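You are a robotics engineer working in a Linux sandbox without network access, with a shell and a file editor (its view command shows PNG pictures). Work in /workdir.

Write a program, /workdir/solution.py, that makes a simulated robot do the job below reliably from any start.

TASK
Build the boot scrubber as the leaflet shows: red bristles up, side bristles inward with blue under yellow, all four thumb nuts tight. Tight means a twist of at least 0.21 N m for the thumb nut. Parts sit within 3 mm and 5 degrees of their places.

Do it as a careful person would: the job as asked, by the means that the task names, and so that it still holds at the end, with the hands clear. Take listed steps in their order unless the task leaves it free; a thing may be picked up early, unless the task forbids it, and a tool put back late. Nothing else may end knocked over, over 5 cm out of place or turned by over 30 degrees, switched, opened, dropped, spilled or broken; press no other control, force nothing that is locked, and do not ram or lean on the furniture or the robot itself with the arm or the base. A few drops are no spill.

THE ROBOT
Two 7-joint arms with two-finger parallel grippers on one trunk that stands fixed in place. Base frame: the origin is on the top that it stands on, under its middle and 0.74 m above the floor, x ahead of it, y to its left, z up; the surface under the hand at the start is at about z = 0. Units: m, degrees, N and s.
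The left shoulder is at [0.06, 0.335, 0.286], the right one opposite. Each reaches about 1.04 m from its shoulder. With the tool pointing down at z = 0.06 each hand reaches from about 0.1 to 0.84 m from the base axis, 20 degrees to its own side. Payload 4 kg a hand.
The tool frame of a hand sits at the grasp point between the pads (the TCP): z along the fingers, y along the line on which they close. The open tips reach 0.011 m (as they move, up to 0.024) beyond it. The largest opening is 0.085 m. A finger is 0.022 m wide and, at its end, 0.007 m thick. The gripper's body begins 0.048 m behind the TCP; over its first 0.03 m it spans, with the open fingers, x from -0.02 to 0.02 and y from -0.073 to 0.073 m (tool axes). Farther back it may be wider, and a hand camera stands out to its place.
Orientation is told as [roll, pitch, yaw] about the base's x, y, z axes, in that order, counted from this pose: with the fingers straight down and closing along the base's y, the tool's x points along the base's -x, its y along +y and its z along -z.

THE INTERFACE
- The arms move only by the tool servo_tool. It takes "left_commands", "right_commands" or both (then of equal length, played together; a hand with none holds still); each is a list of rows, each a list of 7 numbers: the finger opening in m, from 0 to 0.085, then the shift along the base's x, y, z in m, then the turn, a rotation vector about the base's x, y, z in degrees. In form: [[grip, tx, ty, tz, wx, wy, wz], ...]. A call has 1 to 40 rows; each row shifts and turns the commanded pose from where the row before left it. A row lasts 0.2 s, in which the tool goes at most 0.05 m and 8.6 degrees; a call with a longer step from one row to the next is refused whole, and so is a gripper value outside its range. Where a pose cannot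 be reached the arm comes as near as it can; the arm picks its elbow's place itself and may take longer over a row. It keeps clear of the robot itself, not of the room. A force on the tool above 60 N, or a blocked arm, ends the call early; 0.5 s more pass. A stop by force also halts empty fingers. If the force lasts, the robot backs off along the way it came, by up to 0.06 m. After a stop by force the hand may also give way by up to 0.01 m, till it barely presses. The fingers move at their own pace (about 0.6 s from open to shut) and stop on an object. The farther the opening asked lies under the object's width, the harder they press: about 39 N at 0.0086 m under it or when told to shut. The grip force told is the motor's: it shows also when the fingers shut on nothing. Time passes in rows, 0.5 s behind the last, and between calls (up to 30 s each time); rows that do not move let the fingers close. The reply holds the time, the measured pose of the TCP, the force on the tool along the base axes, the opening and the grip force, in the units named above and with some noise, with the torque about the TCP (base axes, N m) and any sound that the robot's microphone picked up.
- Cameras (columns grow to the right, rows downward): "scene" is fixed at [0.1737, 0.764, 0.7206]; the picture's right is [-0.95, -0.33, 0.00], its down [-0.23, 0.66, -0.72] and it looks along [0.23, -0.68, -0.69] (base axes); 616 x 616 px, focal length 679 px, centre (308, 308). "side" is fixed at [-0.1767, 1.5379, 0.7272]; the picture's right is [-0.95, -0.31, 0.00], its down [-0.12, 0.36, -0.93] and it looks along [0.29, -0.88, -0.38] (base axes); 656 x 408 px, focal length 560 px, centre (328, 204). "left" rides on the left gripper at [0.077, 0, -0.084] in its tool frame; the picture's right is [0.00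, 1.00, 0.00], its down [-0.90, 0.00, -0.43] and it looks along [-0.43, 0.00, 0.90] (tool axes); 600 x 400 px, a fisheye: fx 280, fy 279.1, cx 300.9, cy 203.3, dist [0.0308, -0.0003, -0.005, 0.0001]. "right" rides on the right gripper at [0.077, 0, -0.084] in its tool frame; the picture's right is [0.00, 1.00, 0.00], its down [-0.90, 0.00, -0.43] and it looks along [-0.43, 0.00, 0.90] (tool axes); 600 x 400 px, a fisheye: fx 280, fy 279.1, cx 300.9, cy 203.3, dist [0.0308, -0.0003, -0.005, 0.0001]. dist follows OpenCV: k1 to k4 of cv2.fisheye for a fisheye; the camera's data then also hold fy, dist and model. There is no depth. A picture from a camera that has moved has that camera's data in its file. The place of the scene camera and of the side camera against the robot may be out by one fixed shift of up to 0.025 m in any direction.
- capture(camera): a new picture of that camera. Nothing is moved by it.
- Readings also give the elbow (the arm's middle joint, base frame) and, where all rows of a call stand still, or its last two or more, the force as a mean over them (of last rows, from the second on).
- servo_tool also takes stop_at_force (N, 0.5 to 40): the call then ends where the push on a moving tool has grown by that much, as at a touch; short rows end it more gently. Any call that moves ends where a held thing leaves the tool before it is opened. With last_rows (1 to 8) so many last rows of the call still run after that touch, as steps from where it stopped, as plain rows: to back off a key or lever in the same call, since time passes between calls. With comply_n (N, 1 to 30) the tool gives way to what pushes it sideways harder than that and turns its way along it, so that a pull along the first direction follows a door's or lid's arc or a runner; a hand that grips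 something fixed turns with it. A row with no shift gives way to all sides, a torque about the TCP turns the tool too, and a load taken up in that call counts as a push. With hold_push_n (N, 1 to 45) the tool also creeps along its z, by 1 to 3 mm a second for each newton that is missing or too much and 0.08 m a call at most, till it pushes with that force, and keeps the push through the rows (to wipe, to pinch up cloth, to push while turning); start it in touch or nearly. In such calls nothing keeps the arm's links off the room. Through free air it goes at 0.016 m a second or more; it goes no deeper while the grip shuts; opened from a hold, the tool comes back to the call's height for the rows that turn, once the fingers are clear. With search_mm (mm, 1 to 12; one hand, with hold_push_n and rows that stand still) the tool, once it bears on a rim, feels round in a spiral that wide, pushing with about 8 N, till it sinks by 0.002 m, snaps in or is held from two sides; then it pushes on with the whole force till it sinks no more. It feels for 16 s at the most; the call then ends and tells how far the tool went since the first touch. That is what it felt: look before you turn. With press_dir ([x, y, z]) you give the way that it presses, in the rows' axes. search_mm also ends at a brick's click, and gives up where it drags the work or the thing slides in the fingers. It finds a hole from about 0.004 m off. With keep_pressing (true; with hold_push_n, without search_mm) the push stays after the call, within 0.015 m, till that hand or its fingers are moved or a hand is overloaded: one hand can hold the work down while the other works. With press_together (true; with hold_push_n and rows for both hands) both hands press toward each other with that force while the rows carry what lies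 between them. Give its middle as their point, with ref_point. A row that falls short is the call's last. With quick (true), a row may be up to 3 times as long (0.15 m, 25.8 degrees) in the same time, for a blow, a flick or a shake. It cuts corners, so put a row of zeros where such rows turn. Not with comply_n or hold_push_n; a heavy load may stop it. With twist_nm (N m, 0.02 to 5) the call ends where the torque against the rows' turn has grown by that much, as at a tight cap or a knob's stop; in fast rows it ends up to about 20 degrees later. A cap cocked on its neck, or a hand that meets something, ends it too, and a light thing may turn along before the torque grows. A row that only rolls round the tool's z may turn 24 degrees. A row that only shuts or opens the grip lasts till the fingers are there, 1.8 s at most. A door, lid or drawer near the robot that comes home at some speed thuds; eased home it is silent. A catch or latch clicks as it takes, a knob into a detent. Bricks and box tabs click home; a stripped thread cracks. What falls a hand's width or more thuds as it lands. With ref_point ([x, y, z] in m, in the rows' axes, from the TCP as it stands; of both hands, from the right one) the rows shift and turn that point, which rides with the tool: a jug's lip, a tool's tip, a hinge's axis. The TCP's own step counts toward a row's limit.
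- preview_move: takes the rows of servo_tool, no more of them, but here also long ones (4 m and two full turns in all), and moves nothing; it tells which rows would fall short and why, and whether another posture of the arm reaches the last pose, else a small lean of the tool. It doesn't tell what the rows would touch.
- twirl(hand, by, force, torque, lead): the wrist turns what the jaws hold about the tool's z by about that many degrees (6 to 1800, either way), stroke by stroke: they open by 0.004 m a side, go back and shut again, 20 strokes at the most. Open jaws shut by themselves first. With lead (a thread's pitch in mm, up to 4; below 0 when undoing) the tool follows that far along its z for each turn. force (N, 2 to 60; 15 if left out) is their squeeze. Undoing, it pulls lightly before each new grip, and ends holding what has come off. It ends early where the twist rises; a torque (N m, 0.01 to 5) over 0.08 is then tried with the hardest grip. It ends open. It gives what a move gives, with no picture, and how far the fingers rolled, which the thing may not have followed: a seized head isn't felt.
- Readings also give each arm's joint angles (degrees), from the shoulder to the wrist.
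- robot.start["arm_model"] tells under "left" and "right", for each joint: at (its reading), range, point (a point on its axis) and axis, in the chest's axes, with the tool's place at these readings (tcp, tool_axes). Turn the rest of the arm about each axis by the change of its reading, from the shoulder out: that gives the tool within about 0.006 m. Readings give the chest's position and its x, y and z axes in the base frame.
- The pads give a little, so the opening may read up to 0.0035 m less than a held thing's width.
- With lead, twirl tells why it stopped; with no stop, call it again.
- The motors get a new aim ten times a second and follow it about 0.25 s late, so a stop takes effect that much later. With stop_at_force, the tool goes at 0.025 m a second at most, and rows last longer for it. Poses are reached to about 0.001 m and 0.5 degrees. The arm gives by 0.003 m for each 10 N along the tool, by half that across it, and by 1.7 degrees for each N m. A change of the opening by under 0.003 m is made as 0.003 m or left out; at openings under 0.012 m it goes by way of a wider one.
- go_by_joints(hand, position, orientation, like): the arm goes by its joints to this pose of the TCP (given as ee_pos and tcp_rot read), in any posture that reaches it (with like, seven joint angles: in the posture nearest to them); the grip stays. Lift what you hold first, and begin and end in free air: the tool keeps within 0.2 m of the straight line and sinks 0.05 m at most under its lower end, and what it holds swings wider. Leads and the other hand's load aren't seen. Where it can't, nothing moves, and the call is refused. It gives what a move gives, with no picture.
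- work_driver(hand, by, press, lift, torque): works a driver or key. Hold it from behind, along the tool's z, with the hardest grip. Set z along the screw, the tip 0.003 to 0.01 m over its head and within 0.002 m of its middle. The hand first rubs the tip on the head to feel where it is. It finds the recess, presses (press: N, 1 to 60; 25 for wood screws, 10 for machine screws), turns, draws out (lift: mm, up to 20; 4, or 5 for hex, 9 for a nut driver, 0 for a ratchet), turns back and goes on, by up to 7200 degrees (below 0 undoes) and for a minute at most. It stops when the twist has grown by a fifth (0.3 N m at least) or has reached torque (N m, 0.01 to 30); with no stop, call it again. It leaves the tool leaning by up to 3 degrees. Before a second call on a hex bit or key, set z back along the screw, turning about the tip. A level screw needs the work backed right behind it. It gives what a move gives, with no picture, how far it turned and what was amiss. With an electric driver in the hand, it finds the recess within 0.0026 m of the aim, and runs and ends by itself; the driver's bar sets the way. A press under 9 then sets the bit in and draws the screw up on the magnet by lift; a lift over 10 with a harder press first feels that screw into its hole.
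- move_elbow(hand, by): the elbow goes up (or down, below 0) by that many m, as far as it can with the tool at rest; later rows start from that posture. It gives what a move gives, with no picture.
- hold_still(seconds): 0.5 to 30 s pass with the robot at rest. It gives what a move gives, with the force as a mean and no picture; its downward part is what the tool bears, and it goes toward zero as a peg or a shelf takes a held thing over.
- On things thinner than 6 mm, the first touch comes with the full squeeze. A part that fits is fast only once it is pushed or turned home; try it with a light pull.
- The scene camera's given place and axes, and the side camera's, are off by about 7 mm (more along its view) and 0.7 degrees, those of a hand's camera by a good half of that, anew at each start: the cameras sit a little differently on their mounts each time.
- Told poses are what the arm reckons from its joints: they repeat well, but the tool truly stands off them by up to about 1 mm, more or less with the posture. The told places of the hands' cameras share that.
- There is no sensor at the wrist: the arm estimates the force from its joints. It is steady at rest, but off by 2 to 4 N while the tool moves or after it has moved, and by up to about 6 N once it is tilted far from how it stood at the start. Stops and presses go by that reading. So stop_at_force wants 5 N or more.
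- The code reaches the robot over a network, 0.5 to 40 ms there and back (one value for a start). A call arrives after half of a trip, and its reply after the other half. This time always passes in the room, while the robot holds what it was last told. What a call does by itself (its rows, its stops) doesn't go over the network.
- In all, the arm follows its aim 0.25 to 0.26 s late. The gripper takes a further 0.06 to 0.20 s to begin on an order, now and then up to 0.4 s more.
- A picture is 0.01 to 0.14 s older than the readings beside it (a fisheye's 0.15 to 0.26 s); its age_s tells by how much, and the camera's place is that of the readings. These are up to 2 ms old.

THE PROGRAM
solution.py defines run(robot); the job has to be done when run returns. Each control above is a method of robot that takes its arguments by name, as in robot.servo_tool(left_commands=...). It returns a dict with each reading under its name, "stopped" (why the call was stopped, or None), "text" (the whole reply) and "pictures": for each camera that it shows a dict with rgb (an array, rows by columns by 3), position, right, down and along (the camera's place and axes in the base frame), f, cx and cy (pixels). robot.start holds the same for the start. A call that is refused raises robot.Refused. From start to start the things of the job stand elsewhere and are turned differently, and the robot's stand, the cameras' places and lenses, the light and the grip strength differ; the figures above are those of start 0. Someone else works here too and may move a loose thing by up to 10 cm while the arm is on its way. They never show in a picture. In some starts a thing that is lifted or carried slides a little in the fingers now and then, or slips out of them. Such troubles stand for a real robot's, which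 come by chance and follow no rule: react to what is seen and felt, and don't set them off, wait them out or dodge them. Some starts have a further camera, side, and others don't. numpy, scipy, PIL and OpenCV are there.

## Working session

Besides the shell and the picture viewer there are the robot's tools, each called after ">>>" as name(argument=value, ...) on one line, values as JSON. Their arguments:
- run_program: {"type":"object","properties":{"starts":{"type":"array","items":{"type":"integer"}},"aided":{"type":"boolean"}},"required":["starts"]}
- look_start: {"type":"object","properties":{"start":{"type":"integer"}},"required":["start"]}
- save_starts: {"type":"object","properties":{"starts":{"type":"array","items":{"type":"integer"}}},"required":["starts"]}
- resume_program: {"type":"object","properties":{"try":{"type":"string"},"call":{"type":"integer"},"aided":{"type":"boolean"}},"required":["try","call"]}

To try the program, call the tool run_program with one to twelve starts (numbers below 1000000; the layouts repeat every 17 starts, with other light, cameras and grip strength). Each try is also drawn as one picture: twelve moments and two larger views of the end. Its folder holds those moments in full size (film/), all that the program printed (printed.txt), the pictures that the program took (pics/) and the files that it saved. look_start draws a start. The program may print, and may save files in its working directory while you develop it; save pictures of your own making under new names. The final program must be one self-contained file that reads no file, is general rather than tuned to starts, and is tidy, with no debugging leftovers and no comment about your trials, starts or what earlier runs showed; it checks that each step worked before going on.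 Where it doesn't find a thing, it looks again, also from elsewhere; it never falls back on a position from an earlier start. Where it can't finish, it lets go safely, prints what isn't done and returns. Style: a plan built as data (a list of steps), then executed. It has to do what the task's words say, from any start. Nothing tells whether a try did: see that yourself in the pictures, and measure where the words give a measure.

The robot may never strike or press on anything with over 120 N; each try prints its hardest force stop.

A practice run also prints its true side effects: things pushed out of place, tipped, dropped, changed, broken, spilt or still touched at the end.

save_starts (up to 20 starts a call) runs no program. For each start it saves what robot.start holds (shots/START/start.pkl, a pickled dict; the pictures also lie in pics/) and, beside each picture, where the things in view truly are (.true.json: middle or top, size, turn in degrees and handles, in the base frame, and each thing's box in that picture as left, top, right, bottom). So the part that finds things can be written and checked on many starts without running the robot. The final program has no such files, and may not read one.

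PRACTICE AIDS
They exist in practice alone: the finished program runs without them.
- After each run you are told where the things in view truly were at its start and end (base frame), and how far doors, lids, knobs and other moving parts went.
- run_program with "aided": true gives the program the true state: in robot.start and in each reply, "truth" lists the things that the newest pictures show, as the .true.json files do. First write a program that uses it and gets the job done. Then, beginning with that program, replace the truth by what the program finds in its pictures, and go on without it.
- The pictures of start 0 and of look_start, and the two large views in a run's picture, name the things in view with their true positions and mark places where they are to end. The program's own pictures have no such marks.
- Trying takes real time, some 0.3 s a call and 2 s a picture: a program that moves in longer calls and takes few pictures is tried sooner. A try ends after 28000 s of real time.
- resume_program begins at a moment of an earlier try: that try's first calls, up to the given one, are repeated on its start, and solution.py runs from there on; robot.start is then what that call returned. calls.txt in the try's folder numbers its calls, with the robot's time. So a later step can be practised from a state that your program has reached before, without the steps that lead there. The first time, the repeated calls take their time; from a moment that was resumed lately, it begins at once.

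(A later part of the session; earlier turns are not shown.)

```bash
cd /workdir; cut -c1-230 runs/012_start17/log.txt | head -75
```

```text
[0 0 t0.0] STEP find the base and the parts
[28 2 t24.6]     elbow right
[33 2 t30.1]     elbow right
[36 3 t32.9]   calib right [-3.2 -1.7  5.5  0.   0.1  0.3] base [301.6  44.3  -0.2] -0.7 m 0.90
[57 3 t55.4]     elbow left
[76 4 t70.7]   calib left [ 1.3  3.8 -3.1  0.3 -0.1 -0.1] base [301.7  44.5   0. ] -0.2 m 0.91
[93 7 t83.1]   leaflet [547.3 105. ] m 0.69
[95 9 t83.1]   recognise red brush  v5-14 ['[500. 261.   0.] y85 l0 m0.93', '[411. 247.   0.] y88 l0 m0.92', '[ 429. -186.   -0.] y85 l0 m0.87']
[103 17 t83.1]   recognise mud bar  v5-14 ['[ 488. -156.    0.] y87 l0 m0.80']
[109 23 t83.1]   recognise blue brush  v5-14 ['[ 286. -146.   -0.] y-8 l0 m0.99', '[199. 226.  -0.] y3 l0 m0.98']
[112 26 t83.1]   recognise yellow brush  v5-14 ['[276. 324.   0.] y-178 l0 m0.99', '[ 272. -238.   -0.] y2 l0 m0.98']
[119 31 t83.1]   recognise rail  v5-14 ['[ 251. -331.   -0.] y4 l0 m0.98', '[214. 387.  -0.] y5 l0 m0.97']
[127 38 t83.1]   recognise thumb nut  v5-14 ['[ 411. -279.   -0.] y0 l0 m0.94', '[452. 406.   0.] y-0 l0 m0.92', '[347. 230.   0.] y0 l0 m0.90', '[ 547. -249.    0.] y0 l0 m0.89']
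[127 38 t83.1] STEP fit red brush 1, bristles up
[128 39 t83.1]   move left [411. 247.   0.] yaw 88 grasp [10.  0. 34.] lean 0/0 op 64 goal [395.  44.  11.] eff 0.8 0.5 room 12.1 4.3
[146 40 t116.0]     refit red brush v15 m 0.79 sup 1/1 d 0.3 err [-0.1  0.5 -0.5] tilt 0
[151 40 t120.5]     refit red brush v16 m 1.00 sup 1/1 d 0.5 err [-0.6  0.4 -0.5] tilt 0
[163 40 t130.4]     inhand v17 m 0.75 [ 0.   0.3 -0.1] [ 0.9 -0.2 -0.8] err [-0.3  0.2  0.6] tilt 1
[168 40 t134.2]     inhand v18 m 0.92 [0.  0.3 0. ] [ 0.1  0.  -0.8] err [0.4 0.  1.7] tilt 1
[174 40 t139.0]     feel hit [ 0.6 -0.3  5.2] F [0.9 1.6 2. ] w 40.0  
[189 40 t152.1]     elbow left
fit red brush 1, bristles up: the red brush isn't seated
[211 46 t167.1]   move left [ 429. -186.   -0.] yaw 85 grasp [20.  0. 34.] lean 0/0 op 64 goal [395.  44.  11.] eff 0.4 0.5 room 7.1 4.5
[217 46 t175.0]     refit red brush v25 m 0.92 sup 1/1 d 0.9 err [ 0.2  0.3 -0.5] tilt 0
[221 46 t179.6]     refit red brush v26 m 1.00 sup 1/1 d 0.7 err [-0.4 -0.1 -0.5] tilt 0
fit red brush 1, bristles up: the left arm didn't get to its goal (fell short)
[239 46 t193.1]     feel hit [ 0.3 -0.8 13.3] F [0.2 3.7 0.7] w 40.0  
[263 49 t208.6]   move left [397.  43.  13.] yaw 90 grasp [ 3.  0. 36.] lean 8/8 op 64 goal [395.  44.  11.] eff 1.6 1.3 room 4.8 4.7
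[273 50 t217.9]     refit red brush v30 m 0.91 sup 1/1 d 0.6 err [-0.9  0.8  1.5] tilt 0
[278 50 t222.3]     refit red brush v31 m 0.95 sup 1/1 d 0.6 err [-0.5  0.4  1.5] tilt 0
[288 50 t230.7]     inhand v32 m 0.79 [-0.  -0.5  0. ] [-0.5  0.1  3.9] err [-0.3 -0.  -1.8] tilt 7
[295 50 t234.3]     inhand v33 m 0.79 [-0.  -0.3  0. ] [-0.   0.   0.3] err [-0.4 -0.4 -1.8] tilt 7
[301 50 t239.1]     feel hit [ 1.  -0.   3.8] F [2.4 2.1 2.4] w 40.3  
[323 52 t253.5]   recognise red brush  v34-36 []
[328 57 t253.5]   recognise red brush T v34-36 ['[407.  30.  36.] y90 l14 m0.67']
fit red brush 1, bristles up: the red brush isn't seated
[351 57 t272.5]     refit red brush v39 m 0.63 sup 2/3 d 1.9 err [  8.4 -13.3  25. ] tilt 0
[353 59 t272.5]   move left [408.  31.  37.] yaw 90 grasp [13.  0. 36.] lean 8/8 op 64 goal [395.  44.  11.] eff 1.9 1.4 room 20.0 4.7
[359 59 t277.8]     refit red brush v40 m 0.77 sup 1/1 d 1.1 err [  9.5 -13.4  25. ] tilt 0
[366 59 t282.2]     refit red brush v41 m 0.50 sup 0/1 d 0.0 err [  9.5 -13.4  25. ] tilt 0
fit red brush 1, bristles up: the red brush is no longer where it was
[386 60 t296.9]     refit red brush v44 m 0.70 sup 3/3 d 3.4 err [  8.6 -13.9  21.6] tilt 0
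[388 62 t296.9]   move right [411.  30.  35.] yaw 90 grasp [10.  0. 34.] lean 0/0 op 64 goal [395.  44.  11.] eff 2.5 0.4 room 11.8 4.3
[403 62 t308.8]     refit red brush v45 m 0.62 sup 1/1 d 3.8 err [  5.1 -15.4  21.6] tilt 0
[410 63 t313.2]     refit red brush v46 m 0.56 sup 1/1 d 2.0 err [  3.8 -17.   21.6] tilt 0
fit red brush 1, bristles up: the fingers didn't close on the red brush
fit red brush 1, bristles up: the right arm didn't get to its goal (fell short)
[427 63 t325.7]     elbow right
[446 65 t337.5]   recognise red brush  v47-49 []
[453 72 t337.5]   recognise red brush T v47-49 ['[395.  45.  19.] y90 l9 m0.73']
[454 73 t337.5]   move right [395.  45.  19.] yaw 90 grasp [ 3.  0. 36.] lean 8/8 op 64 goal [395.  44.  11.] eff 1.8 1.3 room 10.0 4.7
[469 73 t353.0]     refit red brush v50 m 0.82 sup 1/1 d 2.5 err [1.  0.4 7.5] tilt 0
[474 73 t357.3]     refit red brush v51 m 0.87 sup 1/1 d 0.3 err [1.1 0.  7.5] tilt 0
[489 73 t365.9]     inhand v52 m 0.88 [-0.   0.1  0.1] [-0.5  0.2  0.1] err [0.4 0.  9.6] tilt 7
[497 73 t370.2]     inhand v53 m 0.83 [ 0.  -0.5  0. ] [-1.3  0.2  7.5] err [-0.9 -0.   3.4] tilt 4
fit red brush 1, bristles up: the red brush and its place aren't seen as they should be
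[518 75 t384.8]   recognise red brush  v54-56 []
[522 80 t384.8]   recognise red brush T v54-56 ['[399.  46.  37.] y89 l3 m0.68']
[523 80 t384.8]   move right [399.  46.  37.] yaw 89 grasp [20.  0. 34.] lean 0/0 op 64 goal [395.  44.  11.] eff 0.8 0.4 room 14.7 4.6
[536 80 t396.9]     refit red brush v57 m 0.74 sup 1/1 d 2.2 err [ 2.3 -0.2 25.5] tilt 0
[542 80 t401.2]     refit red brush v58 m 0.75 sup 1/1 d 3.1 err [ 5.5  0.1 25.5] tilt 0
fit red brush 1, bristles up: the fingers didn't close on the red brush
Stopped: it didn't work in 8 attempts.  Not done: fit red brush 1, bristles up; fit red brush 2, bristles up; fit red brush 3, bristles up; fit the mud bar; fit blue brush 1; fit blue brush 2; fit yellow brush 1; fit yellow brush 
[553 81 t412.6] END
```

```bash
cd /workdir; grep -v "recognise\|elbow" runs/012_start21/log.txt | cut -c1-200 | head -50
```

```text
[0 0 t0.0] STEP find the base and the parts
[36 3 t32.3]   calib right [ 1.   0.4  3.1 -0.1  0.3  0.3] base [304.1  51.4   0.1] 4.1 m 0.88
[76 4 t68.9]   calib left [ 1.1 -1.8  0.3  0.   0.3 -0.7] base [303.6  51.6  -0.8] 5.1 m 0.84
[94 7 t81.5]   leaflet [493.4  38.6] m 0.60
[129 39 t81.5] STEP fit red brush 1, bristles up
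[134 45 t81.5]   move left [ 375. -160.    0.] yaw 90 grasp [10.  0. 34.] lean 0/0 op 64 goal [396.  60.  10.] eff 0.3 0.5 room 8.9 4.3
[156 45 t117.0]     refit red brush v15 m 0.96 sup 1/1 d 1.1 err [-0.6  0.3 -0.4] tilt 0
[161 45 t121.5]     refit red brush v16 m 1.00 sup 1/1 d 0.4 err [-0.3  0.1 -0.4] tilt 0
[174 45 t131.4]     inhand v17 m 0.88 [ 0.   0.2 -0. ] [ 0.3 -0.1 -0.2] err [0.3 0.  0.2] tilt 0
[180 45 t135.2]     inhand v18 m 0.97 [-0.   0.9 -0. ] [ 0.2  0.  -0. ] err [ 0.2 -0.1  0.2] tilt 0
[185 45 t140.0]     feel hit [ 0.4 -0.3  5.6] F [-1.8 -2.7 -0.1] w 40.0  
fit red brush 1, bristles up: the red brush isn't seated
[234 56 t177.5]     refit red brush v24 m 0.60 sup 2/3 d 22.6 err [-1.7 -0.9  8. ] tilt 0
[238 60 t177.5]   move left [397.  56.  20.] yaw 94 grasp [ 3.  0. 36.] lean 8/8 op 64 goal [397.  59.  10.] eff 2.0 1.3 room 5.0 4.7
[245 60 t185.3]     refit red brush v25 m 0.87 sup 1/1 d 0.3 err [-1.9 -1.   8. ] tilt 0
[252 60 t189.7]     refit red brush v26 m 0.75 sup 1/1 d 1.1 err [-3.  -0.7  8. ] tilt 0
[268 60 t198.3]     inhand v27 m 0.83 [0.  0.1 0.1] [-1.   0.1  7.1] err [-1.7 -0.8  1.3] tilt 8
[275 60 t201.9]     inhand v28 m 0.92 [ 0.  -0.3  0. ] [1.5 0.1 7. ] err [-1.5 -3.5 -5.9] tilt 8
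[280 60 t205.5]     inhand v29 m 0.92 [ 0.  -0.8 -0. ] [ 1. -0.  4.] err [-1.4 -4.8 -9.7] tilt 8
[285 61 t208.1]     inhand v30 m 0.88 [ 0.  -0.4 -0.1] [0.9 0.1 3.8] err [ -1.4  -6.4 -12.7] tilt 7
fit red brush 1, bristles up: the red brush isn't seated
[333 65 t240.4]   move left [396.  59.   7.] yaw 95 grasp [20.  0. 34.] lean 0/0 op 64 goal [397.  59.  10.] eff 0.5 0.5 room 4.6 4.6
[341 65 t247.0]     refit red brush v37 m 0.97 sup 1/1 d 1.5 err [-0.4 -8.3 -8.5] tilt 6
[347 66 t251.4]     refit red brush v38 m 0.88 sup 1/1 d 0.8 err [ 0.3 -8.5 -8.5] tilt 6
[359 66 t259.2]     inhand v39 m 0.54 [-0.  -0.2 -0. ] [-1.7 -0.2 -0.1] err [ 0.5 -6.8 -7.9] tilt 6
[365 66 t263.0]     inhand v40 m 0.54 [-0.   0.3  0. ] [-0.4  0.2  3.2] err [  0.5  -6.4 -10.2] tilt 5
[373 66 t266.6]     inhand v41 m 0.71 [ 0.  -0.4 -0.1] [ 1.9 -0.   7.2] err [  0.4  -8.4 -17.6] tilt 6
[380 66 t270.2]     inhand v42 m 0.87 [ 0.  -0.7 -0. ] [0.9 0.  7.4] err [  1.1  -9.8 -25.1] tilt 5
fit red brush 1, bristles up: the red brush isn't seated
[441 79 t301.9]   move left [396.  70.  23.] yaw 95 grasp [13.  0. 36.] lean 8/8 op 64 goal [397.  59.  10.] eff 2.1 1.3 room 11.7 4.7
[456 79 t316.8]     refit red brush v49 m 0.85 sup 1/1 d 2.7 err [1.9 1.  6.5] tilt 6
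[462 79 t321.3]     refit red brush v50 m 0.91 sup 1/1 d 1.1 err [3.  0.7 6.5] tilt 6
fit red brush 1, bristles up: the red brush didn't come along
[500 89 t342.1]   move left [393.  71.  28.] yaw 96 grasp [ 0.  0. 34.] lean 0/0 op 64 goal [397.  59.  10.] eff 2.9 0.5 room 10.0 3.2
[516 90 t358.7]     refit red brush v54 m 0.60 sup 1/1 d 2.3 err [ 4.1 -0.3 11.4] tilt 6
[523 90 t363.1]     refit red brush v55 m 0.71 sup 1/1 d 1.4 err [ 5.   0.3 11.4] tilt 6
fit red brush 1, bristles up: the left arm didn't get to its goal (stopped in row 6 (left hand): the held thing left the tool; the commanded pose is now the measured one)
[562 100 t385.9]   move right [395.  71.  22.] yaw 95 grasp [10.  0. 34.] lean 0/0 op 64 goal [397.  59.  10.] eff 1.9 0.5 room 10.2 4.3
[579 100 t404.8]     refit red brush v59 m 0.75 sup 1/1 d 2.4 err [1.8 1.7 6.3] tilt 6
[584 100 t409.2]     refit red brush v60 m 0.75 sup 1/1 d 3.4 err [5.1 1.2 6.3] tilt 6
[595 100 t417.9]     inhand v61 m 0.75 [-0.  -0.1 -0.1] [-1.9 -0.3  3.9] err [ 0.4 -1.1  5.3] tilt 12
[601 100 t421.5]     inhand v62 m 0.79 [ 0.  -0.3 -0. ] [-0.2 -0.1  0.5] err [ 0.1 -1.   5.1] tilt 12
[605 100 t425.6]     feel hit [ 0.3 -0.1 17.3] F [-2.3 -0.8 -0.1] w 39.3  
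[609 100 t427.0]     inhand v63 m 0.75 [ 0.  -0.1 -0. ] [ 0.1 -0.1  0.3] err [-0.5 -1.3  4.2] tilt 12
[614 100 t430.6]     inhand v64 m 0.71 [0.  0.3 0. ] [-0.  -0.1  3.3] err [-0.6 -0.9  1.5] tilt 12
[620 101 t434.1]     inhand v65 m 0.71 [0.  0.3 0. ] [-0.   0.  -0.4] err [ 0.  -1.4  1.4] tilt 11
[625 101 t438.3]     feel hit [-0.1 -0.4 14. ] F [-1.4  0.4  1. ] w 39.3  
[629 101 t439.7]     inhand v66 m 0.75 [0.  0.2 0. ] [ 0.   0.  -0.2] err [-0.5 -0.9  2. ] tilt 11
[635 101 t443.3]     inhand v67 m 0.75 [-0.  -0.1  0. ] [ 0.1 -0.   0. ] err [-0.  -0.8  1.6] tilt 11
[640 101 t447.4]     feel hit [ 1.1 -0.1 14.4] F [-1.4 -0.9  1.6] w 39.3  
```

```bash
cd /workdir && cat mk.sh && wc -l src/*.py && cat src/a_geometry.py src/b_shapes.py
```

```text
#!/bin/bash
cd /workdir/src; cat a_geometry.py b_shapes.py c_vision.py d_arm.py e_scene.py f_job.py "$@" > ../solution.py; cd ..; python3 -m py_compile solution.py && wc -l solution.py
   84 src/a_geometry.py
  231 src/b_shapes.py
  308 src/c_vision.py
  139 src/d_arm.py
  173 src/e_scene.py
  348 src/f_job.py
  130 src/g_gather.py
   22 src/x_elbow.py
   69 src/z_dev.py
 1504 total
"""Builds the boot scrubber in the order of its leaflet.

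Every part is found with the hand cameras by fitting its outline to the pictures.  Lengths are
in millimetres and angles in degrees; a pose is a 4 x 4 matrix, in the robot's base frame unless
something else is said.
"""
import contextlib
import itertools
from dataclasses import dataclass, field, replace
from functools import cached_property, lru_cache

import cv2
import numpy as np
from scipy.spatial import cKDTree
from scipy.spatial.transform import Rotation


class Trouble(Exception):
    """An attempt has failed; the step can be tried again."""


class Impasse(Exception):
    """The job can't be carried on."""


# ---------------------------------------------------------------------------------------- poses

UP = np.array([0.0, 0.0, 1.0])
DOWN = np.diag([-1.0, 1.0, -1.0, 1.0])  # the tool with its fingers straight down, at yaw 0


def shift(x=0.0, y=0.0, z=0.0):
    pose = np.eye(4)
    pose[:3, 3] = x, y, z
    return pose


def spin(x=0.0, y=0.0, z=0.0):
    """The turn by a rotation vector."""
    pose = np.eye(4)
    pose[:3, :3] = Rotation.from_rotvec([x, y, z], degrees=True).as_matrix()
    return pose


def rotation_vector(pose):
    return Rotation.from_matrix(pose[:3, :3]).as_rotvec(degrees=True)


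def inverse(pose):
    return np.linalg.inv(pose)


def transform(pose, points):
    return points @ pose[:3, :3].T + pose[:3, 3]


def unit(vectors):
    return vectors / (np.linalg.norm(vectors, axis=-1, keepdims=True) + 1e-9)


def wrap(angle):
    return (angle + 180) % 360 - 180


def yaw_of(pose):
    return np.degrees(np.arctan2(-pose[0, 1], pose[1, 1]))


def lean_of(pose):
    return np.degrees(np.arccos(min(1.0, abs(pose[2, 2]))))


def distance(a, b):
    return np.linalg.norm(a[:3, 3] - b[:3, 3])


def angle(a, b):
    return np.linalg.norm(rotation_vector(inverse(a) @ b))


def at_height(pose, z):
    return shift(z=z - pose[2, 3]) @ pose


# --------------------------------------------------------------------------------------- shapes

class Solid:
    """An upright prism over a rectangle with round corners; its rims are rounded by `bevel`."""

    def __init__(self, x, y, z, corner=0.0, bevel=0.0, sharp=True, gloss=0.15):
        self.low, self.high = np.sort(np.array([x, y, z], float), axis=1).T
        self.middle, self.half = (self.low + self.high) / 2, (self.high - self.low) / 2
        self.corner, self.bevel = corner, bevel
        self.sharp = sharp  # False where the edges are of no use for measuring, as of bristles
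        self.gloss = gloss  # a side seen more flatly than this (a sine) only mirrors what it stands on

    def gap(self, points):
        """The distance of each point from the solid, below zero inside it."""
        over = np.abs(points - self.middle) - self.half
        side = over[:, :2] + self.corner
        side = np.hypot(*np.maximum(side, 0).T) + np.minimum(side.max(1), 0) - self.corner
        return (np.hypot(np.maximum(side, 0), np.maximum(over[:, 2], 0))
                + np.minimum(np.maximum(side, over[:, 2]), 0))

    def hides(self, eye, points, margin):
        """Which of the points lie behind the solid's box, grown by the margin."""
        sight = eye - points + 1e-9
        a, b = (self.low - margin - points) / sight, (self.high + margin - points) / sight
        enter, leave = np.minimum(a, b).max(1), np.maximum(a, b).min(1)
        return (enter < leave) & (leave > 0) & (enter < 1)

    @cached_property
    def surface(self):
        """Points all over the solid, at most 5 mm apart."""
        axes = [np.linspace(-h, h, int(np.ceil(h / 2.5)) + 1) for h in self.half]
        grid = np.stack(np.meshgrid(*axes), -1).reshape(-1, 3)
        grid = grid[(np.abs(grid) > self.half - 1e-6).any(1)]
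        core = np.clip(grid[:, :2], self.corner - self.half[:2], self.half[:2] - self.corner)
        out = grid[:, :2] - core
        grid[:, :2] = core + unit(out) * np.minimum(np.hypot(*out.T), self.corner)[:, None]
        return grid + self.middle

    @cached_property
    def rim(self):
        """Points round the solid's outline in plan, and the outward direction at each."""
        core, places, outs = self.half[:2] - self.corner, [], []
        for quarter, signs in enumerate([(1, 1), (-1, 1), (-1, -1), (1, -1)]):
            count = int(np.ceil(np.sqrt(1.8 * self.corner)))
            turns = np.pi / 2 * (quarter + (np.arange(count) + 0.5) / max(count, 1))
            along = 1 - quarter % 2
            count = int(2.1 * np.sqrt(abs(core[along])))
            edge = np.tile(core * signs, (count, 1))
            edge[:, along] *= (2 * np.arange(count) + 1) / max(count, 1) - 1
            turns = np.r_[np.full(count, np.pi / 2 * quarter), turns]
            places.append(np.vstack([edge, np.tile(core * signs, (len(turns) - count, 1))]))
            outs.append(np.c_[np.cos(turns), np.sin(turns)])
        outs = np.pad(np.vstack(outs), ((0, 0), (0, 1)))
        return np.pad(np.vstack(places) + self.middle[:2], ((0, 0), (0, 1))) + self.corner * outs, outs

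    def edges(self, eye):
        """Rows of (point, tangent, outward direction, 1 on the outline or 0 on a crease)."""
        rows = []
        places, outs = self.rim
        tangents = np.cross(UP, outs)
        for z, cap in ((self.high[2], UP), (self.low[2], -UP)):
            core = places + z * UP - self.bevel * (outs + cap)
            sight = eye - core
            side, face = (unit(sight) * outs).sum(1) > self.gloss, sight @ cap > 0
            across = unit(np.cross(tangents, sight))
            across *= np.sign((across * (outs + cap)).sum(1))[:, None]
            points = core + self.bevel * np.where((side != face)[:, None], across, unit(outs + cap))
            rows.append(np.c_[points, tangents, across, side != face][side | face])
        heights = np.arange(self.low[2] + self.bevel + 1.5, self.high[2] - self.bevel - 1,
                            np.sqrt(self.half[2]))
        for signs, hand in itertools.product(itertools.product((-1, 1), repeat=2), (-1, 1)):
            core = self.middle[:2] + (self.half[:2] - self.corner) * signs
            x, y = eye[:2] - core
            turn = np.arctan2(y, x) + hand * np.arccos(min(1.0, self.corner / np.hypot(x, y)))
            out = np.array([np.cos(turn), np.sin(turn)])
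            if (out * signs > 0).all():
                rows += [[[*(core + self.corner * out), z, *UP, *out, 0, 1]] for z in heights]
        return np.vstack(rows)

    def mouth(self, eye):
        """The same for a hollow of this shape: its rim on the side that faces the eye."""
        places, outs = self.rim
        points = places + (self.high if eye[2] > self.middle[2] else self.low)[2] * UP
        tangents = np.cross(UP, outs)
        return np.c_[points, tangents, unit(np.cross(tangents, eye - points)), np.zeros(len(points))]


def post(x, y, radius, z, bevel=0.0):
    return Solid((x - radius, x + radius), (y - radius, y + radius), z, radius, bevel)


@dataclass(eq=False)
class Kind:
    """A kind of thing, in its own frame: x along it, z up from the face that it stands on."""
    name: str
    colour: str
    solids: list
    hollows: list = field(default_factory=list)  # holes and pockets
    coloured: int = 2                            # how many of the solids have its colour
    twins: tuple = (0, 180)                      # turns about z that leave it the same
    rests: tuple = (spin(),)                     # how it can lie; the first is the right way up
    width: float = 0.0                           # between the fingers
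    grip_y: float = 0.0                          # the middle between the fingers
    tip_z: tuple = ()                            # how low the finger tips go, by preference
    grip_x: tuple = (0,)                         # where along it the fingers may close

    @cached_property
    def surface(self):
        return np.vstack([solid.surface for solid in self.solids])

    @cached_property
    def core(self):
        """Some points within its coloured solids."""
        points = np.vstack([s.middle + 0.8 * (s.surface - s.middle) for s in self.solids[:self.coloured]])
        return points[::1 + len(points) // 300]

    def lying(self, rest):
        """Its pose when it lies that way on the origin."""
        return shift(z=-transform(rest, self.surface)[:, 2].min()) @ rest

    def carrying(self, part, pose):
        """This kind with a part on it, at a pose that is square with its own frame."""
        added = [Solid(*transform(pose, np.array([s.low, s.high])).T, s.corner, sharp=False)
                 for s in part.solids]
        hollows = [h for h in self.hollows if added[0].gap(h.middle[None])[0] > 0]
        return replace(self, solids=self.solids + added, hollows=hollows)


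@dataclass(eq=False)
class Thing:
    kind: Kind
    pose: np.ndarray
    match: float = 1.0  # the part of its edges that lay where its pose puts them
    shown: int = 0      # how many views should show it
    support: int = 0    # how many of those agree with its pose

    @property
    def surface(self):
        return transform(self.pose, self.kind.surface)

    def gap(self, points):
        local = transform(inverse(self.pose), points)
        solid = np.min([solid.gap(local) for solid in self.kind.solids], axis=0)
        return np.max([solid] + [-hollow.gap(local) for hollow in self.kind.hollows], axis=0)

    def overlaps(self, other):
        return np.mean(other.gap(transform(self.pose, self.kind.core)) < 0) > 0.1

    def misfit(self, pose):
        """By how many mm and degrees it is off this pose, whichever way round it may go."""
        return distance(self.pose, pose), min(angle(self.pose @ spin(z=t), pose) for t in self.kind.twins)


STUD_X, STUD_Y, STUD_TOP = 72.0, 93.0, 141.4
STUDS = [(x, y) for y in (-STUD_Y, STUD_Y) for x in (-STUD_X, STUD_X)]
POCKET_FLOOR, TRAY_TOP, COLLAR_TOP = 11.0, 19.8, 48.0
BRUSH_POCKETS, BAR_POCKET = (93.0, 23.0, -47.0), -108.0
THREAD_START, THREAD_PITCH, NUT_SEAT = 131.6, 1.25, 124.0

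BASE = Kind(
    "base", "green",
    [Solid((-135, 135), (-120, 120), (0, 8.2), 16, 1.5),
     Solid((-129.3, 129.3), (-63.8, 63.8), (8.2, TRAY_TOP), 1)]
    + [post(x, y, 10.8, (8.2, COLLAR_TOP)) for x, y in STUDS]
    + [post(x, y, 3.8, (COLLAR_TOP, STUD_TOP), 0.9) for x, y in STUDS],
    [Solid((x - 20.9, x + 20.9), (-50.9, 50.9), (POCKET_FLOOR, TRAY_TOP)) for x in BRUSH_POCKETS]
    + [Solid((BAR_POCKET - 12.9, BAR_POCKET + 12.9), (-55.9, 55.9), (POCKET_FLOOR, TRAY_TOP))],
    coloured=1, twins=(0,))
RED = Kind(
    "red brush", "red",
    [Solid((-50, 50), (-20, 20), (0, 18), 4, 0.6), Solid((-46, 46), (-17, 17), (18, 39), sharp=False)],
    width=40, tip_z=(11.5,), grip_x=(0, -10, 10, -20, 20))
BAR = Kind(
    "mud bar", "steel",
    [Solid((-54.4, 54.4), (-12, 12), (0, 6), 1, 0.5, gloss=1),
     Solid((-54.4, 54.4), (-3, 3), (6, 44), 1, 1, gloss=1)],
    width=6, tip_z=(15, 26), grip_x=(0, -12, 12, -24, 24))
BLUE, YELLOW = (Kind(
    colour + " brush", colour,
    [Solid((-90, 90), (-15, 15), (0, 32), 4.5, 0.9), Solid((-55, 55), (15, 37), (4, 28), sharp=False)],
    [post(x, 0, 5, (0, 32)) for x in (-STUD_X, STUD_X)],
    twins=(0,), width=52, grip_y=11, tip_z=(8, 17), grip_x=(0, -12, 12, -24, 24, -36, 36))
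    for colour in ("blue", "yellow"))
RAIL = Kind(
    "rail", "green",
    [Solid((-90, 90), (-14, 14), (0, 12), 4.4, 1)],
    [post(x, 0, 5, (0, 12)) for x in (-STUD_X, STUD_X)],
    width=28, tip_z=(2.2, 5), grip_x=(0, -12, 12, -24, 24, -36, 36))
NUT = Kind(
    "thumb nut", "dark", [post(0, 0, 14.9, (6.2, 15.6), 0.3), post(0, 0, 8.8, (0, 6.2))],
    [post(0, 0, 4, (0, 15.6))], twins=tuple(range(0, 360, 20)), width=30.4, tip_z=(2.5, 6))
LEAFLET = Kind("leaflet", "white", [Solid((0, 322), (-210, 210), (-2, 0))], twins=(0,), rests=(spin(y=-60),))
WALL = Kind("wall", "white", [Solid((0, 0.1), (-600, 600), (0, 360))])
COLUMN = Kind("arm column", "white", [post(0, 0, 50, (0, 330))])
PARTS = {RED: 3, BAR: 1, BLUE: 2, YELLOW: 2, RAIL: 2, NUT: 4}


def tip_reach(opening):
    """How far the finger tips reach beyond the tool's point."""
    return np.interp(opening, [0, 15, 28, 40, 60, 85], [24.4, 24.5, 23.9, 22.8, 19.0, 11.0])


def finger_solids(opening):
    """The two fingers and their links in the tool's frame, each drawn out backward."""
    tip, inner = tip_reach(opening), opening / 2
    sections = [(11, 7, 0), (11, 14, 6), (20, min(36, 77 - inner), 40), (20, min(50, 77 - inner), 65)]
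    return [Solid((-half, half), (side * inner, side * (inner + thick)), (-300, tip - behind))
            for side in (-1, 1) for half, thick, behind in sections]


HAND_BODY = [
    Solid((-20, 20), (-40, 40), (-300, -50)), post(0, 0, 42, (-300, -98)),
    Solid((38, 100), (-14, 14), (-300, -82)), Solid((-55, -30), (-20, 20), (-300, -82)),
    Solid((0, 78), (-46, 46), (-300, -145))]


def hand_clearance(tool, opening, points, enough):
    """The least distance between the hand at this pose and the points, up to what is enough."""
    local, least = transform(inverse(tool), points), enough
    local = local[(np.abs(local[:, :2] - (22, 0)) < 78 + enough).all(1) & (local[:, 2] < 25 + enough)]
    for solid in finger_solids(opening) + HAND_BODY:
        near = local[(np.abs(local - solid.middle) < solid.half + least).all(1)]
        least = solid.gap(near).min(initial=least)
    return least


def lowest_tip(tool, opening):
    corners = itertools.product((-11, 11), (-opening / 2 - 7, opening / 2 + 7), [tip_reach(opening)])
    return transform(tool, np.array(list(corners)))[:, 2].min()
```

```bash
cd /workdir && cat src/c_vision.py
```

```text
# --------------------------------------------------------------------------------------- seeing

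CAMERA = shift(77, 0, -84.5) @ spin(y=-25.46) @ spin(z=90)  # a hand's camera in its tool's frame
GRID_STEP = 4.0
TABLE = np.stack(np.meshgrid(np.arange(40, 720, GRID_STEP), np.arange(-580, 640, GRID_STEP), [0.0],
                             indexing="ij"), -1)[:, :, 0]

# How far a pose may be from its first guess: along x, y and z, and turned about them.
ON_TABLE = (50, 50, 0.5, 0.2, 0.2, 30)
ANY_WAY = (50, 50, 15, 15, 15, 30)
IN_PLACE = (4, 4, 0.2, 0.1, 0.1, 3)
IN_FINGERS = (3, 0.4, 1.5, 0.3, 1, 0.3)


def ramp(values, start, end):
    return np.clip((values - start) / (end - start), 0, 1)


def sample(image, pixels):
    pixels = pixels.astype(np.float32)
    return cv2.remap(image, pixels[..., 0], pixels[..., 1], cv2.INTER_LINEAR)


class View:
    """A picture of a hand's fisheye camera."""

    def __init__(self, picture, arm):
        self.lens, self.arm = picture, arm
        self.tool, self.fingers = arm.pose, finger_solids(arm.width) + HAND_BODY[:1]
        self.image = cv2.GaussianBlur(picture["rgb"].astype(np.float32), (0, 0), 0.6)

    @property
    def camera(self):
        return self.tool @ CAMERA @ self.arm.mount

    def project(self, points):
        x, y, z = np.moveaxis(transform(inverse(self.camera), points), -1, 0)
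        radius = np.hypot(x, y) + 1e-9
        theta = np.minimum(np.arctan2(radius, z), 1.5)
        scale = theta * np.polyval([*self.lens["dist"][::-1], 1], theta ** 2) / radius
        return np.stack([self.lens["cx"] + self.lens["f"] * scale * x,
                         self.lens["cy"] + self.lens["fy"] * scale * y], -1)

    def sees(self, points, others=()):
        """Which points are in the picture, and hidden neither by the fingers nor by other things."""
        height, width = self.image.shape[:2]
        offset = self.project(points) - (width / 2, height / 2)
        seen = (np.abs(offset[:, 1]) < height / 2 - 5) & (np.hypot(*offset.T) < width / 2 - 6)
        for pose, solids in [(self.tool, self.fingers)] + [(t.pose, t.kind.solids) for t in others]:
            back = inverse(pose)
            eye, local = transform(back, self.camera[:3, 3]), transform(back, points[seen])
            seen[seen] = ~np.any([solid.hides(eye, local, 1.0) for solid in solids], axis=0)
        return seen

    def overlooks(self, pose):
        """Whether the camera is above this place, rather than far to one side of it."""
        x, y, z = (self.camera - pose)[:3, 3]
        return np.hypot(x, y) < 1.3 * z

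    @cached_property
    def colours(self):
        """For each colour a map from 0 to 1, judged against the wood of the table."""
        logs = np.log(cv2.GaussianBlur(self.image, (0, 0), 0.7) + 6)
        spots = TABLE[::3, ::3].reshape(-1, 3)
        wood = sample(logs, self.project(spots[self.sees(spots)])[None])[0]
        wood = wood[np.abs(wood[:, 0] - wood[:, 2] - 0.35) < 0.25]
        wood = np.median(wood[wood[:, 1] >= np.median(wood[:, 1])], axis=0)
        red, green, blue = np.moveaxis(logs - wood, -1, 0)
        a, b, light = red - green, blue - green, np.maximum(np.maximum(red, green), blue)
        grey = ramp(b - a, 0.04, 0.14) * ramp(b, 0.5, 0.35) * ramp(a, -0.3, -0.18) * ramp(a, 0.25, 0.1)
        return {"red": ramp(a, 0.25, 0.55),
                "yellow": ramp(b, -0.25, -0.55) * ramp(a, 0.45, 0.3),
                "blue": ramp(b, 0.3, 0.5) * ramp(a, -0.1, -0.25),
                "green": ramp(a - 0.5 * b, -0.08, -0.22) * ramp(b, 0.2, 0.1),
                "dark": grey * ramp(light, -0.3, -0.55),
                "steel": grey * ramp(light, -1.4, -1.0),
                "white": ramp(b - a, -0.15, 0.15)}


def edge_points(thing, view, others, by_colour):
    """The thing's edges that the view shows: points, tangents, outward directions (base frame)."""
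    kind, eye = thing.kind, transform(inverse(thing.pose), view.camera[:3, 3])
    rows = []
    for solid in kind.solids[:kind.coloured] if by_colour else [s for s in kind.solids if s.sharp]:
        edges = solid.edges(eye)
        ends = edges[:, :3] + 0.4 * edges[:, 6:9]
        if by_colour:
            ends, edges = (ends + 2 * (ends - eye))[edges[:, 9] > 0], edges[edges[:, 9] > 0]
        hidden = [other.hides(eye, ends, -0.3 if other.sharp else 1.0)
                  for other in kind.solids if other is not solid]
        rows.append(edges[~np.any(hidden + [np.zeros(len(edges))], axis=0)])
    for hollow in () if by_colour else kind.hollows:
        edges = hollow.mouth(eye)
        rows.append(edges[~np.any([s.hides(eye, edges[:, :3], -0.3) for s in kind.solids], axis=0)])
    rows = np.vstack(rows)
    points = transform(thing.pose, rows[:, :3])
    seen = view.sees(points, others)
    turned = thing.pose[:3, :3].T
    return points[seen], rows[seen, 3:6] @ turned, rows[seen, 6:9] @ turned, seen.mean()


@dataclass
class Edges:
    """Where a view shows the edges of a thing, against where they were expected."""
    points: np.ndarray   # in the base frame
    slopes: np.ndarray   # pixels outward for each mm that a point moves
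    offsets: np.ndarray  # pixels outward
    expected: int        # how many were looked for
    share: float         # how much of the thing's edges is in sight

    def jacobian(self, frame):
        """The change of the offsets with a shift and a turn of the points in this frame."""
        points, slopes = transform(inverse(frame), self.points), self.slopes @ frame[:3, :3]
        return np.c_[slopes, np.radians(np.cross(points, slopes))]

    def hits(self, frame, step):
        """How many lie within a pixel or 0.7 mm of their places after this step."""
        left = np.abs(self.offsets - self.jacobian(frame) @ step)
        return np.sum(left < np.maximum(1.0, 0.7 * np.linalg.norm(self.slopes, axis=1)))


def find_edges(thing, view, others, span, by_colour):
    points, tangents, outs, share = edge_points(thing, view, others, by_colour)
    if len(points) < 3:
        return Edges(np.zeros((0, 3)), np.zeros((0, 3)), np.zeros(0), len(points), 0.0)
    pixels = view.project(points)
    along = unit(view.project(points + 0.1 * tangents) - pixels)
    outward = view.project(points + 0.1 * outs) - pixels
    outward -= along * (outward * along).sum(1)[:, None]
    stride = 1.0 if by_colour else 0.5
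    steps = np.arange(-span - 2 * stride, span + 2.1 * stride, stride)
    lines = pixels[:, None] + steps[:, None] * unit(outward)[:, None]
    image = view.colours[thing.kind.colour] if by_colour else view.image
    profile = sum(sample(image, lines + k * along[:, None]) for k in (-1, 0, 1)) / 3
    change = profile[:, :-2] - profile[:, 2:]
    strength = change / 0.15 if by_colour else np.linalg.norm(change, axis=2) / 4
    before, peak, after = strength[:, :-2], strength[:, 1:-1], strength[:, 2:]
    steps = steps[2:-2]
    merit = peak * (peak >= before) * (peak > after) * np.exp(-0.5 * (steps / (0.6 * span)) ** 2)
    best = np.arange(len(points)), merit.argmax(1)
    bend = np.minimum(before[best] - 2 * peak[best] + after[best], -1e-6)
    offsets = steps[best[1]] + stride * np.clip(0.5 * (before[best] - after[best]) / bend, -1, 1)
    found = (merit[best] > 0) & (peak[best] > 1)
    slopes = outs * 10 * np.linalg.norm(outward, axis=1)[:, None]
    return Edges(points[found], slopes[found], offsets[found], len(points), share)


def robust_step(jacobian, offsets, strayed, spread, span):
    """The change that best explains the offsets, outliers aside, and keeps near the first guess."""
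    scale, prior = max(0.4, span / 4), np.diag(1 / np.square(np.array(spread, float)))
    step = np.zeros(len(spread))
    for _ in range(5):
        weights = 0.25 / scale ** 2 / (1 + ((offsets - jacobian @ step) / scale) ** 2)
        weighted = jacobian.T * weights
        step = np.linalg.solve(weighted @ jacobian + prior, weighted @ offsets - prior @ strayed)
    return step


def as_vector(pose):
    return np.r_[pose[:3, 3], rotation_vector(pose)]


def as_pose(vector):
    return shift(*vector[:3]) @ spin(*vector[3:])


def by_match(thing):
    return thing.match


def fit(thing, views, spread, others=(), by_colour=(12, 7, 4), by_edges=(3, 2, 2), axes=spin()):
    """The thing, moved till its edges lie on those in the pictures.  The spread is along the axes;
    by_colour and by_edges tell for each round how many pixels to either side an edge is looked for."""
    frame = axes.copy()
    frame[:3, 3] = transform(thing.pose, thing.kind.solids[0].middle)
    found, change = Thing(thing.kind, thing.pose), np.eye(4)
    for span, coarse in [(s, True) for s in by_colour] + [(s, False) for s in by_edges]:
        edges = [find_edges(found, view, others, span, coarse) for view in views]
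        jacobian = np.vstack([e.jacobian(frame @ change) for e in edges])
        offsets = np.concatenate([e.offsets for e in edges])
        step = robust_step(jacobian, offsets, as_vector(change), spread, span)
        change = change @ as_pose(step)
        found.pose = frame @ change @ inverse(frame) @ thing.pose
    hits = np.array([e.hits(frame @ change, step) for e in edges])
    expected, shown = np.array([e.expected for e in edges]), np.array([e.share > 0.35 for e in edges])
    found.match = hits.sum() / max(10, expected.sum())
    found.shown, found.support = shown.sum(), np.sum(shown & (hits > 0.5 * expected))
    return found


def refit(thing, views, spread, others=()):
    """A fit by the edges alone, or one led by the colour first if that turns out better."""
    found = fit(thing, views, spread, others, (), (6, 4, 3, 2, 2))
    if found.match > 0.85:
        return found
    return max(found, fit(thing, views, spread, others, (20, 12, 7, 4)), key=by_match)


def fit_in_fingers(thing, view, others):
    """The same for a thing in the hand, which may have slid some way out of the fingers."""
    slid = [shift(*slide * view.tool[:3, 2]) @ thing.pose for slide in (0, 3.5, 7)]
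    return max((fit(Thing(thing.kind, pose), [view], IN_FINGERS, others, (), (7, 4, 3, 2, 2), view.tool)
                for pose in slid), key=lambda found: found.match - 0.01 * distance(found.pose, thing.pose))


def calibrate(arm, base, views):
    """Fits the base and the seat of the arm's camera together to views from several sides."""
    guess = shift(*base.pose[:2, 3]) @ spin(z=yaw_of(base.pose))
    found, spread = Thing(base.kind, guess), ON_TABLE + (4, 4, 7, 0.5, 0.5, 0.5)
    for span in (16, 12, 8, 6, 4, 3, 2, 2):
        edges = [find_edges(found, view, (), span, by_colour=False) for view in views]
        jacobian = np.vstack([np.c_[e.jacobian(found.pose), -e.jacobian(view.camera)]
                              for e, view in zip(edges, views)])
        strayed = np.r_[as_vector(inverse(guess) @ found.pose), as_vector(arm.mount)]
        step = robust_step(jacobian, np.concatenate([e.offsets for e in edges]), strayed, spread, span)
        found.pose, arm.mount = found.pose @ as_pose(step[:6]), arm.mount @ as_pose(step[6:])
    return fit(found, views, ON_TABLE, by_colour=(), by_edges=(2,))


@lru_cache(maxsize=None)
def stencil(kind, rest, yaw):
    """The weights that single out the thing's colour in a top view, when it lies that way."""
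    pose = spin(z=yaw) @ kind.lying(kind.rests[rest])
    size = int(np.abs(kind.surface).max() * 1.45 / GRID_STEP) + 5
    shape = np.zeros((2 * size + 1, 2 * size + 1), np.uint8)
    for number, solid in enumerate(kind.solids):
        points = transform(pose, solid.surface)
        cells = points[points[:, 2] < 60, 1::-1] / GRID_STEP + size
        if len(cells):
            hull = cv2.convexHull(np.round(16 * cells).astype(np.int32))
            cv2.fillConvexPoly(shape, hull, int(number < kind.coloured), shift=4)
    ring = cv2.dilate(shape, np.ones((7, 7))) - shape
    return (shape / shape.sum() - 0.6 * ring / ring.sum()).astype(np.float32)


def guesses(kind, rest, view, level=0.0):
    """Poses at which the view shows the thing's colour in about its shape, were it at that level."""
    lying = shift(z=level) @ kind.lying(kind.rests[rest])
    places = TABLE + min(level + 28, transform(lying, kind.core)[:, 2].max()) * UP
    top = sample(view.colours[kind.colour], view.project(places))
    top[top > 0] *= view.sees(places[top > 0])
    turns = np.arange(0, 360 // len(kind.twins), 10)
    for yaws in np.array_split(turns, max(1, len(turns) // 18)):
        scores = np.array([cv2.filter2D(top, -1, stencil(kind, rest, yaw), borderType=cv2.BORDER_CONSTANT)
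                           for yaw in yaws])
        best = scores.max(0)
        peaks = np.argwhere((best > 0.25) & (best >= cv2.dilate(best, np.ones((9, 9)))))
        for row, column in sorted(peaks, key=lambda peak: -best[tuple(peak)])[:8]:
            yield shift(*TABLE[row, column]) @ spin(z=yaws[scores[:, row, column].argmax()]) @ lying


def contrast(thing, views, others):
    """How much more of its colour the views show within the thing's outline than just outside it."""
    core, inside, outside = transform(thing.pose, thing.kind.core), [[0.0]], [[0.0]]
    for view in views:
        outline, _, outward, _ = edge_points(thing, view, others, by_colour=True)
        for shares, points in ((inside, core), (outside, outline + 5 * outward)):
            points = points[view.sees(points, others)]
            if len(points):
                shares.append(sample(view.colours[thing.kind.colour], view.project(points)[None])[0])
    return np.concatenate(inside).mean() - np.concatenate(outside).mean()


def convincing(thing, views, others):
    return (thing.support >= 2 and thing.match > 0.55 and thing.surface[:, 2].min() > -4
            and not any(map(thing.overlaps, others)) and contrast(thing, views, others) > 0.3)


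def recognise(kind, views, others, tumbled=False):
    """Things of this kind that the views agree on, the best first.  They are taken to stand the
    right way up on the table, or else to have tumbled and to lie anyhow, also on other things."""
    ways = itertools.product(range(len(kind.rests)), (0, 35, 80)) if tumbled else [(0, 0)]
    tried, found = [], []
    for (rest, level), view in itertools.product(ways, views):
        for guess in guesses(kind, rest, view, level):
            thing, near = Thing(kind, guess), [v for v in views if v.overlooks(guess)]
            if len(near) < 2 or any(max(thing.misfit(pose)) < 8 for pose in tried):
                continue
            thing = refit(thing, near, ANY_WAY if tumbled else ON_TABLE, others)
            tried.append(guess)
            if convincing(thing, near, others):
                tried.append(thing.pose)
                found.append(thing)
    found.sort(key=by_match, reverse=True)
    return [thing for n, thing in enumerate(found) if not any(map(thing.overlaps, found[:n]))]


def find_base(kind, view):
    """The base's likeliest pose in one view of a camera that needn't be calibrated, or None."""
    found = [fit(Thing(kind, guess), [view], (50, 50, 7, 0.5, 0.5, 30), (), (), (16, 12, 8, 6, 4, 3, 2, 2))
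             for guess in guesses(kind, 0, view)]
    return max((thing for thing in found if thing.support), key=by_match, default=None)


def find_leaflet(views, base):
    """The leaflet stands behind the base, with its foot where the wood gives way to paper."""
    seen = np.array([v.sees(TABLE.reshape(-1, 3), [base]).reshape(TABLE.shape[:2]) for v in views])
    paper = np.array([sample(v.colours["white"], v.project(TABLE)) - 0.5 for v in views])
    paper = (seen * paper).sum(0) / np.maximum(seen.sum(0), 1)
    weights = np.zeros((9, int(2 * LEAFLET.solids[0].half[1] / GRID_STEP) + 20))
    weights[:4, 10:-10], weights[5:], weights[5:, 10:-10] = -1, -1, 1
    scores = cv2.filter2D(paper, -1, weights, borderType=cv2.BORDER_CONSTANT)
    scores[TABLE[..., 0] < base.surface[:, 0].max() - 10] = -np.inf
    guess = shift(*TABLE.reshape(-1, 3)[scores.argmax()]) @ LEAFLET.rests[0]
    return max((fit(Thing(LEAFLET, shift(y=y) @ guess), views, ON_TABLE, [base], (), (8, 5, 3, 2))
                for y in range(-30, 31, 10)), key=by_match)
```

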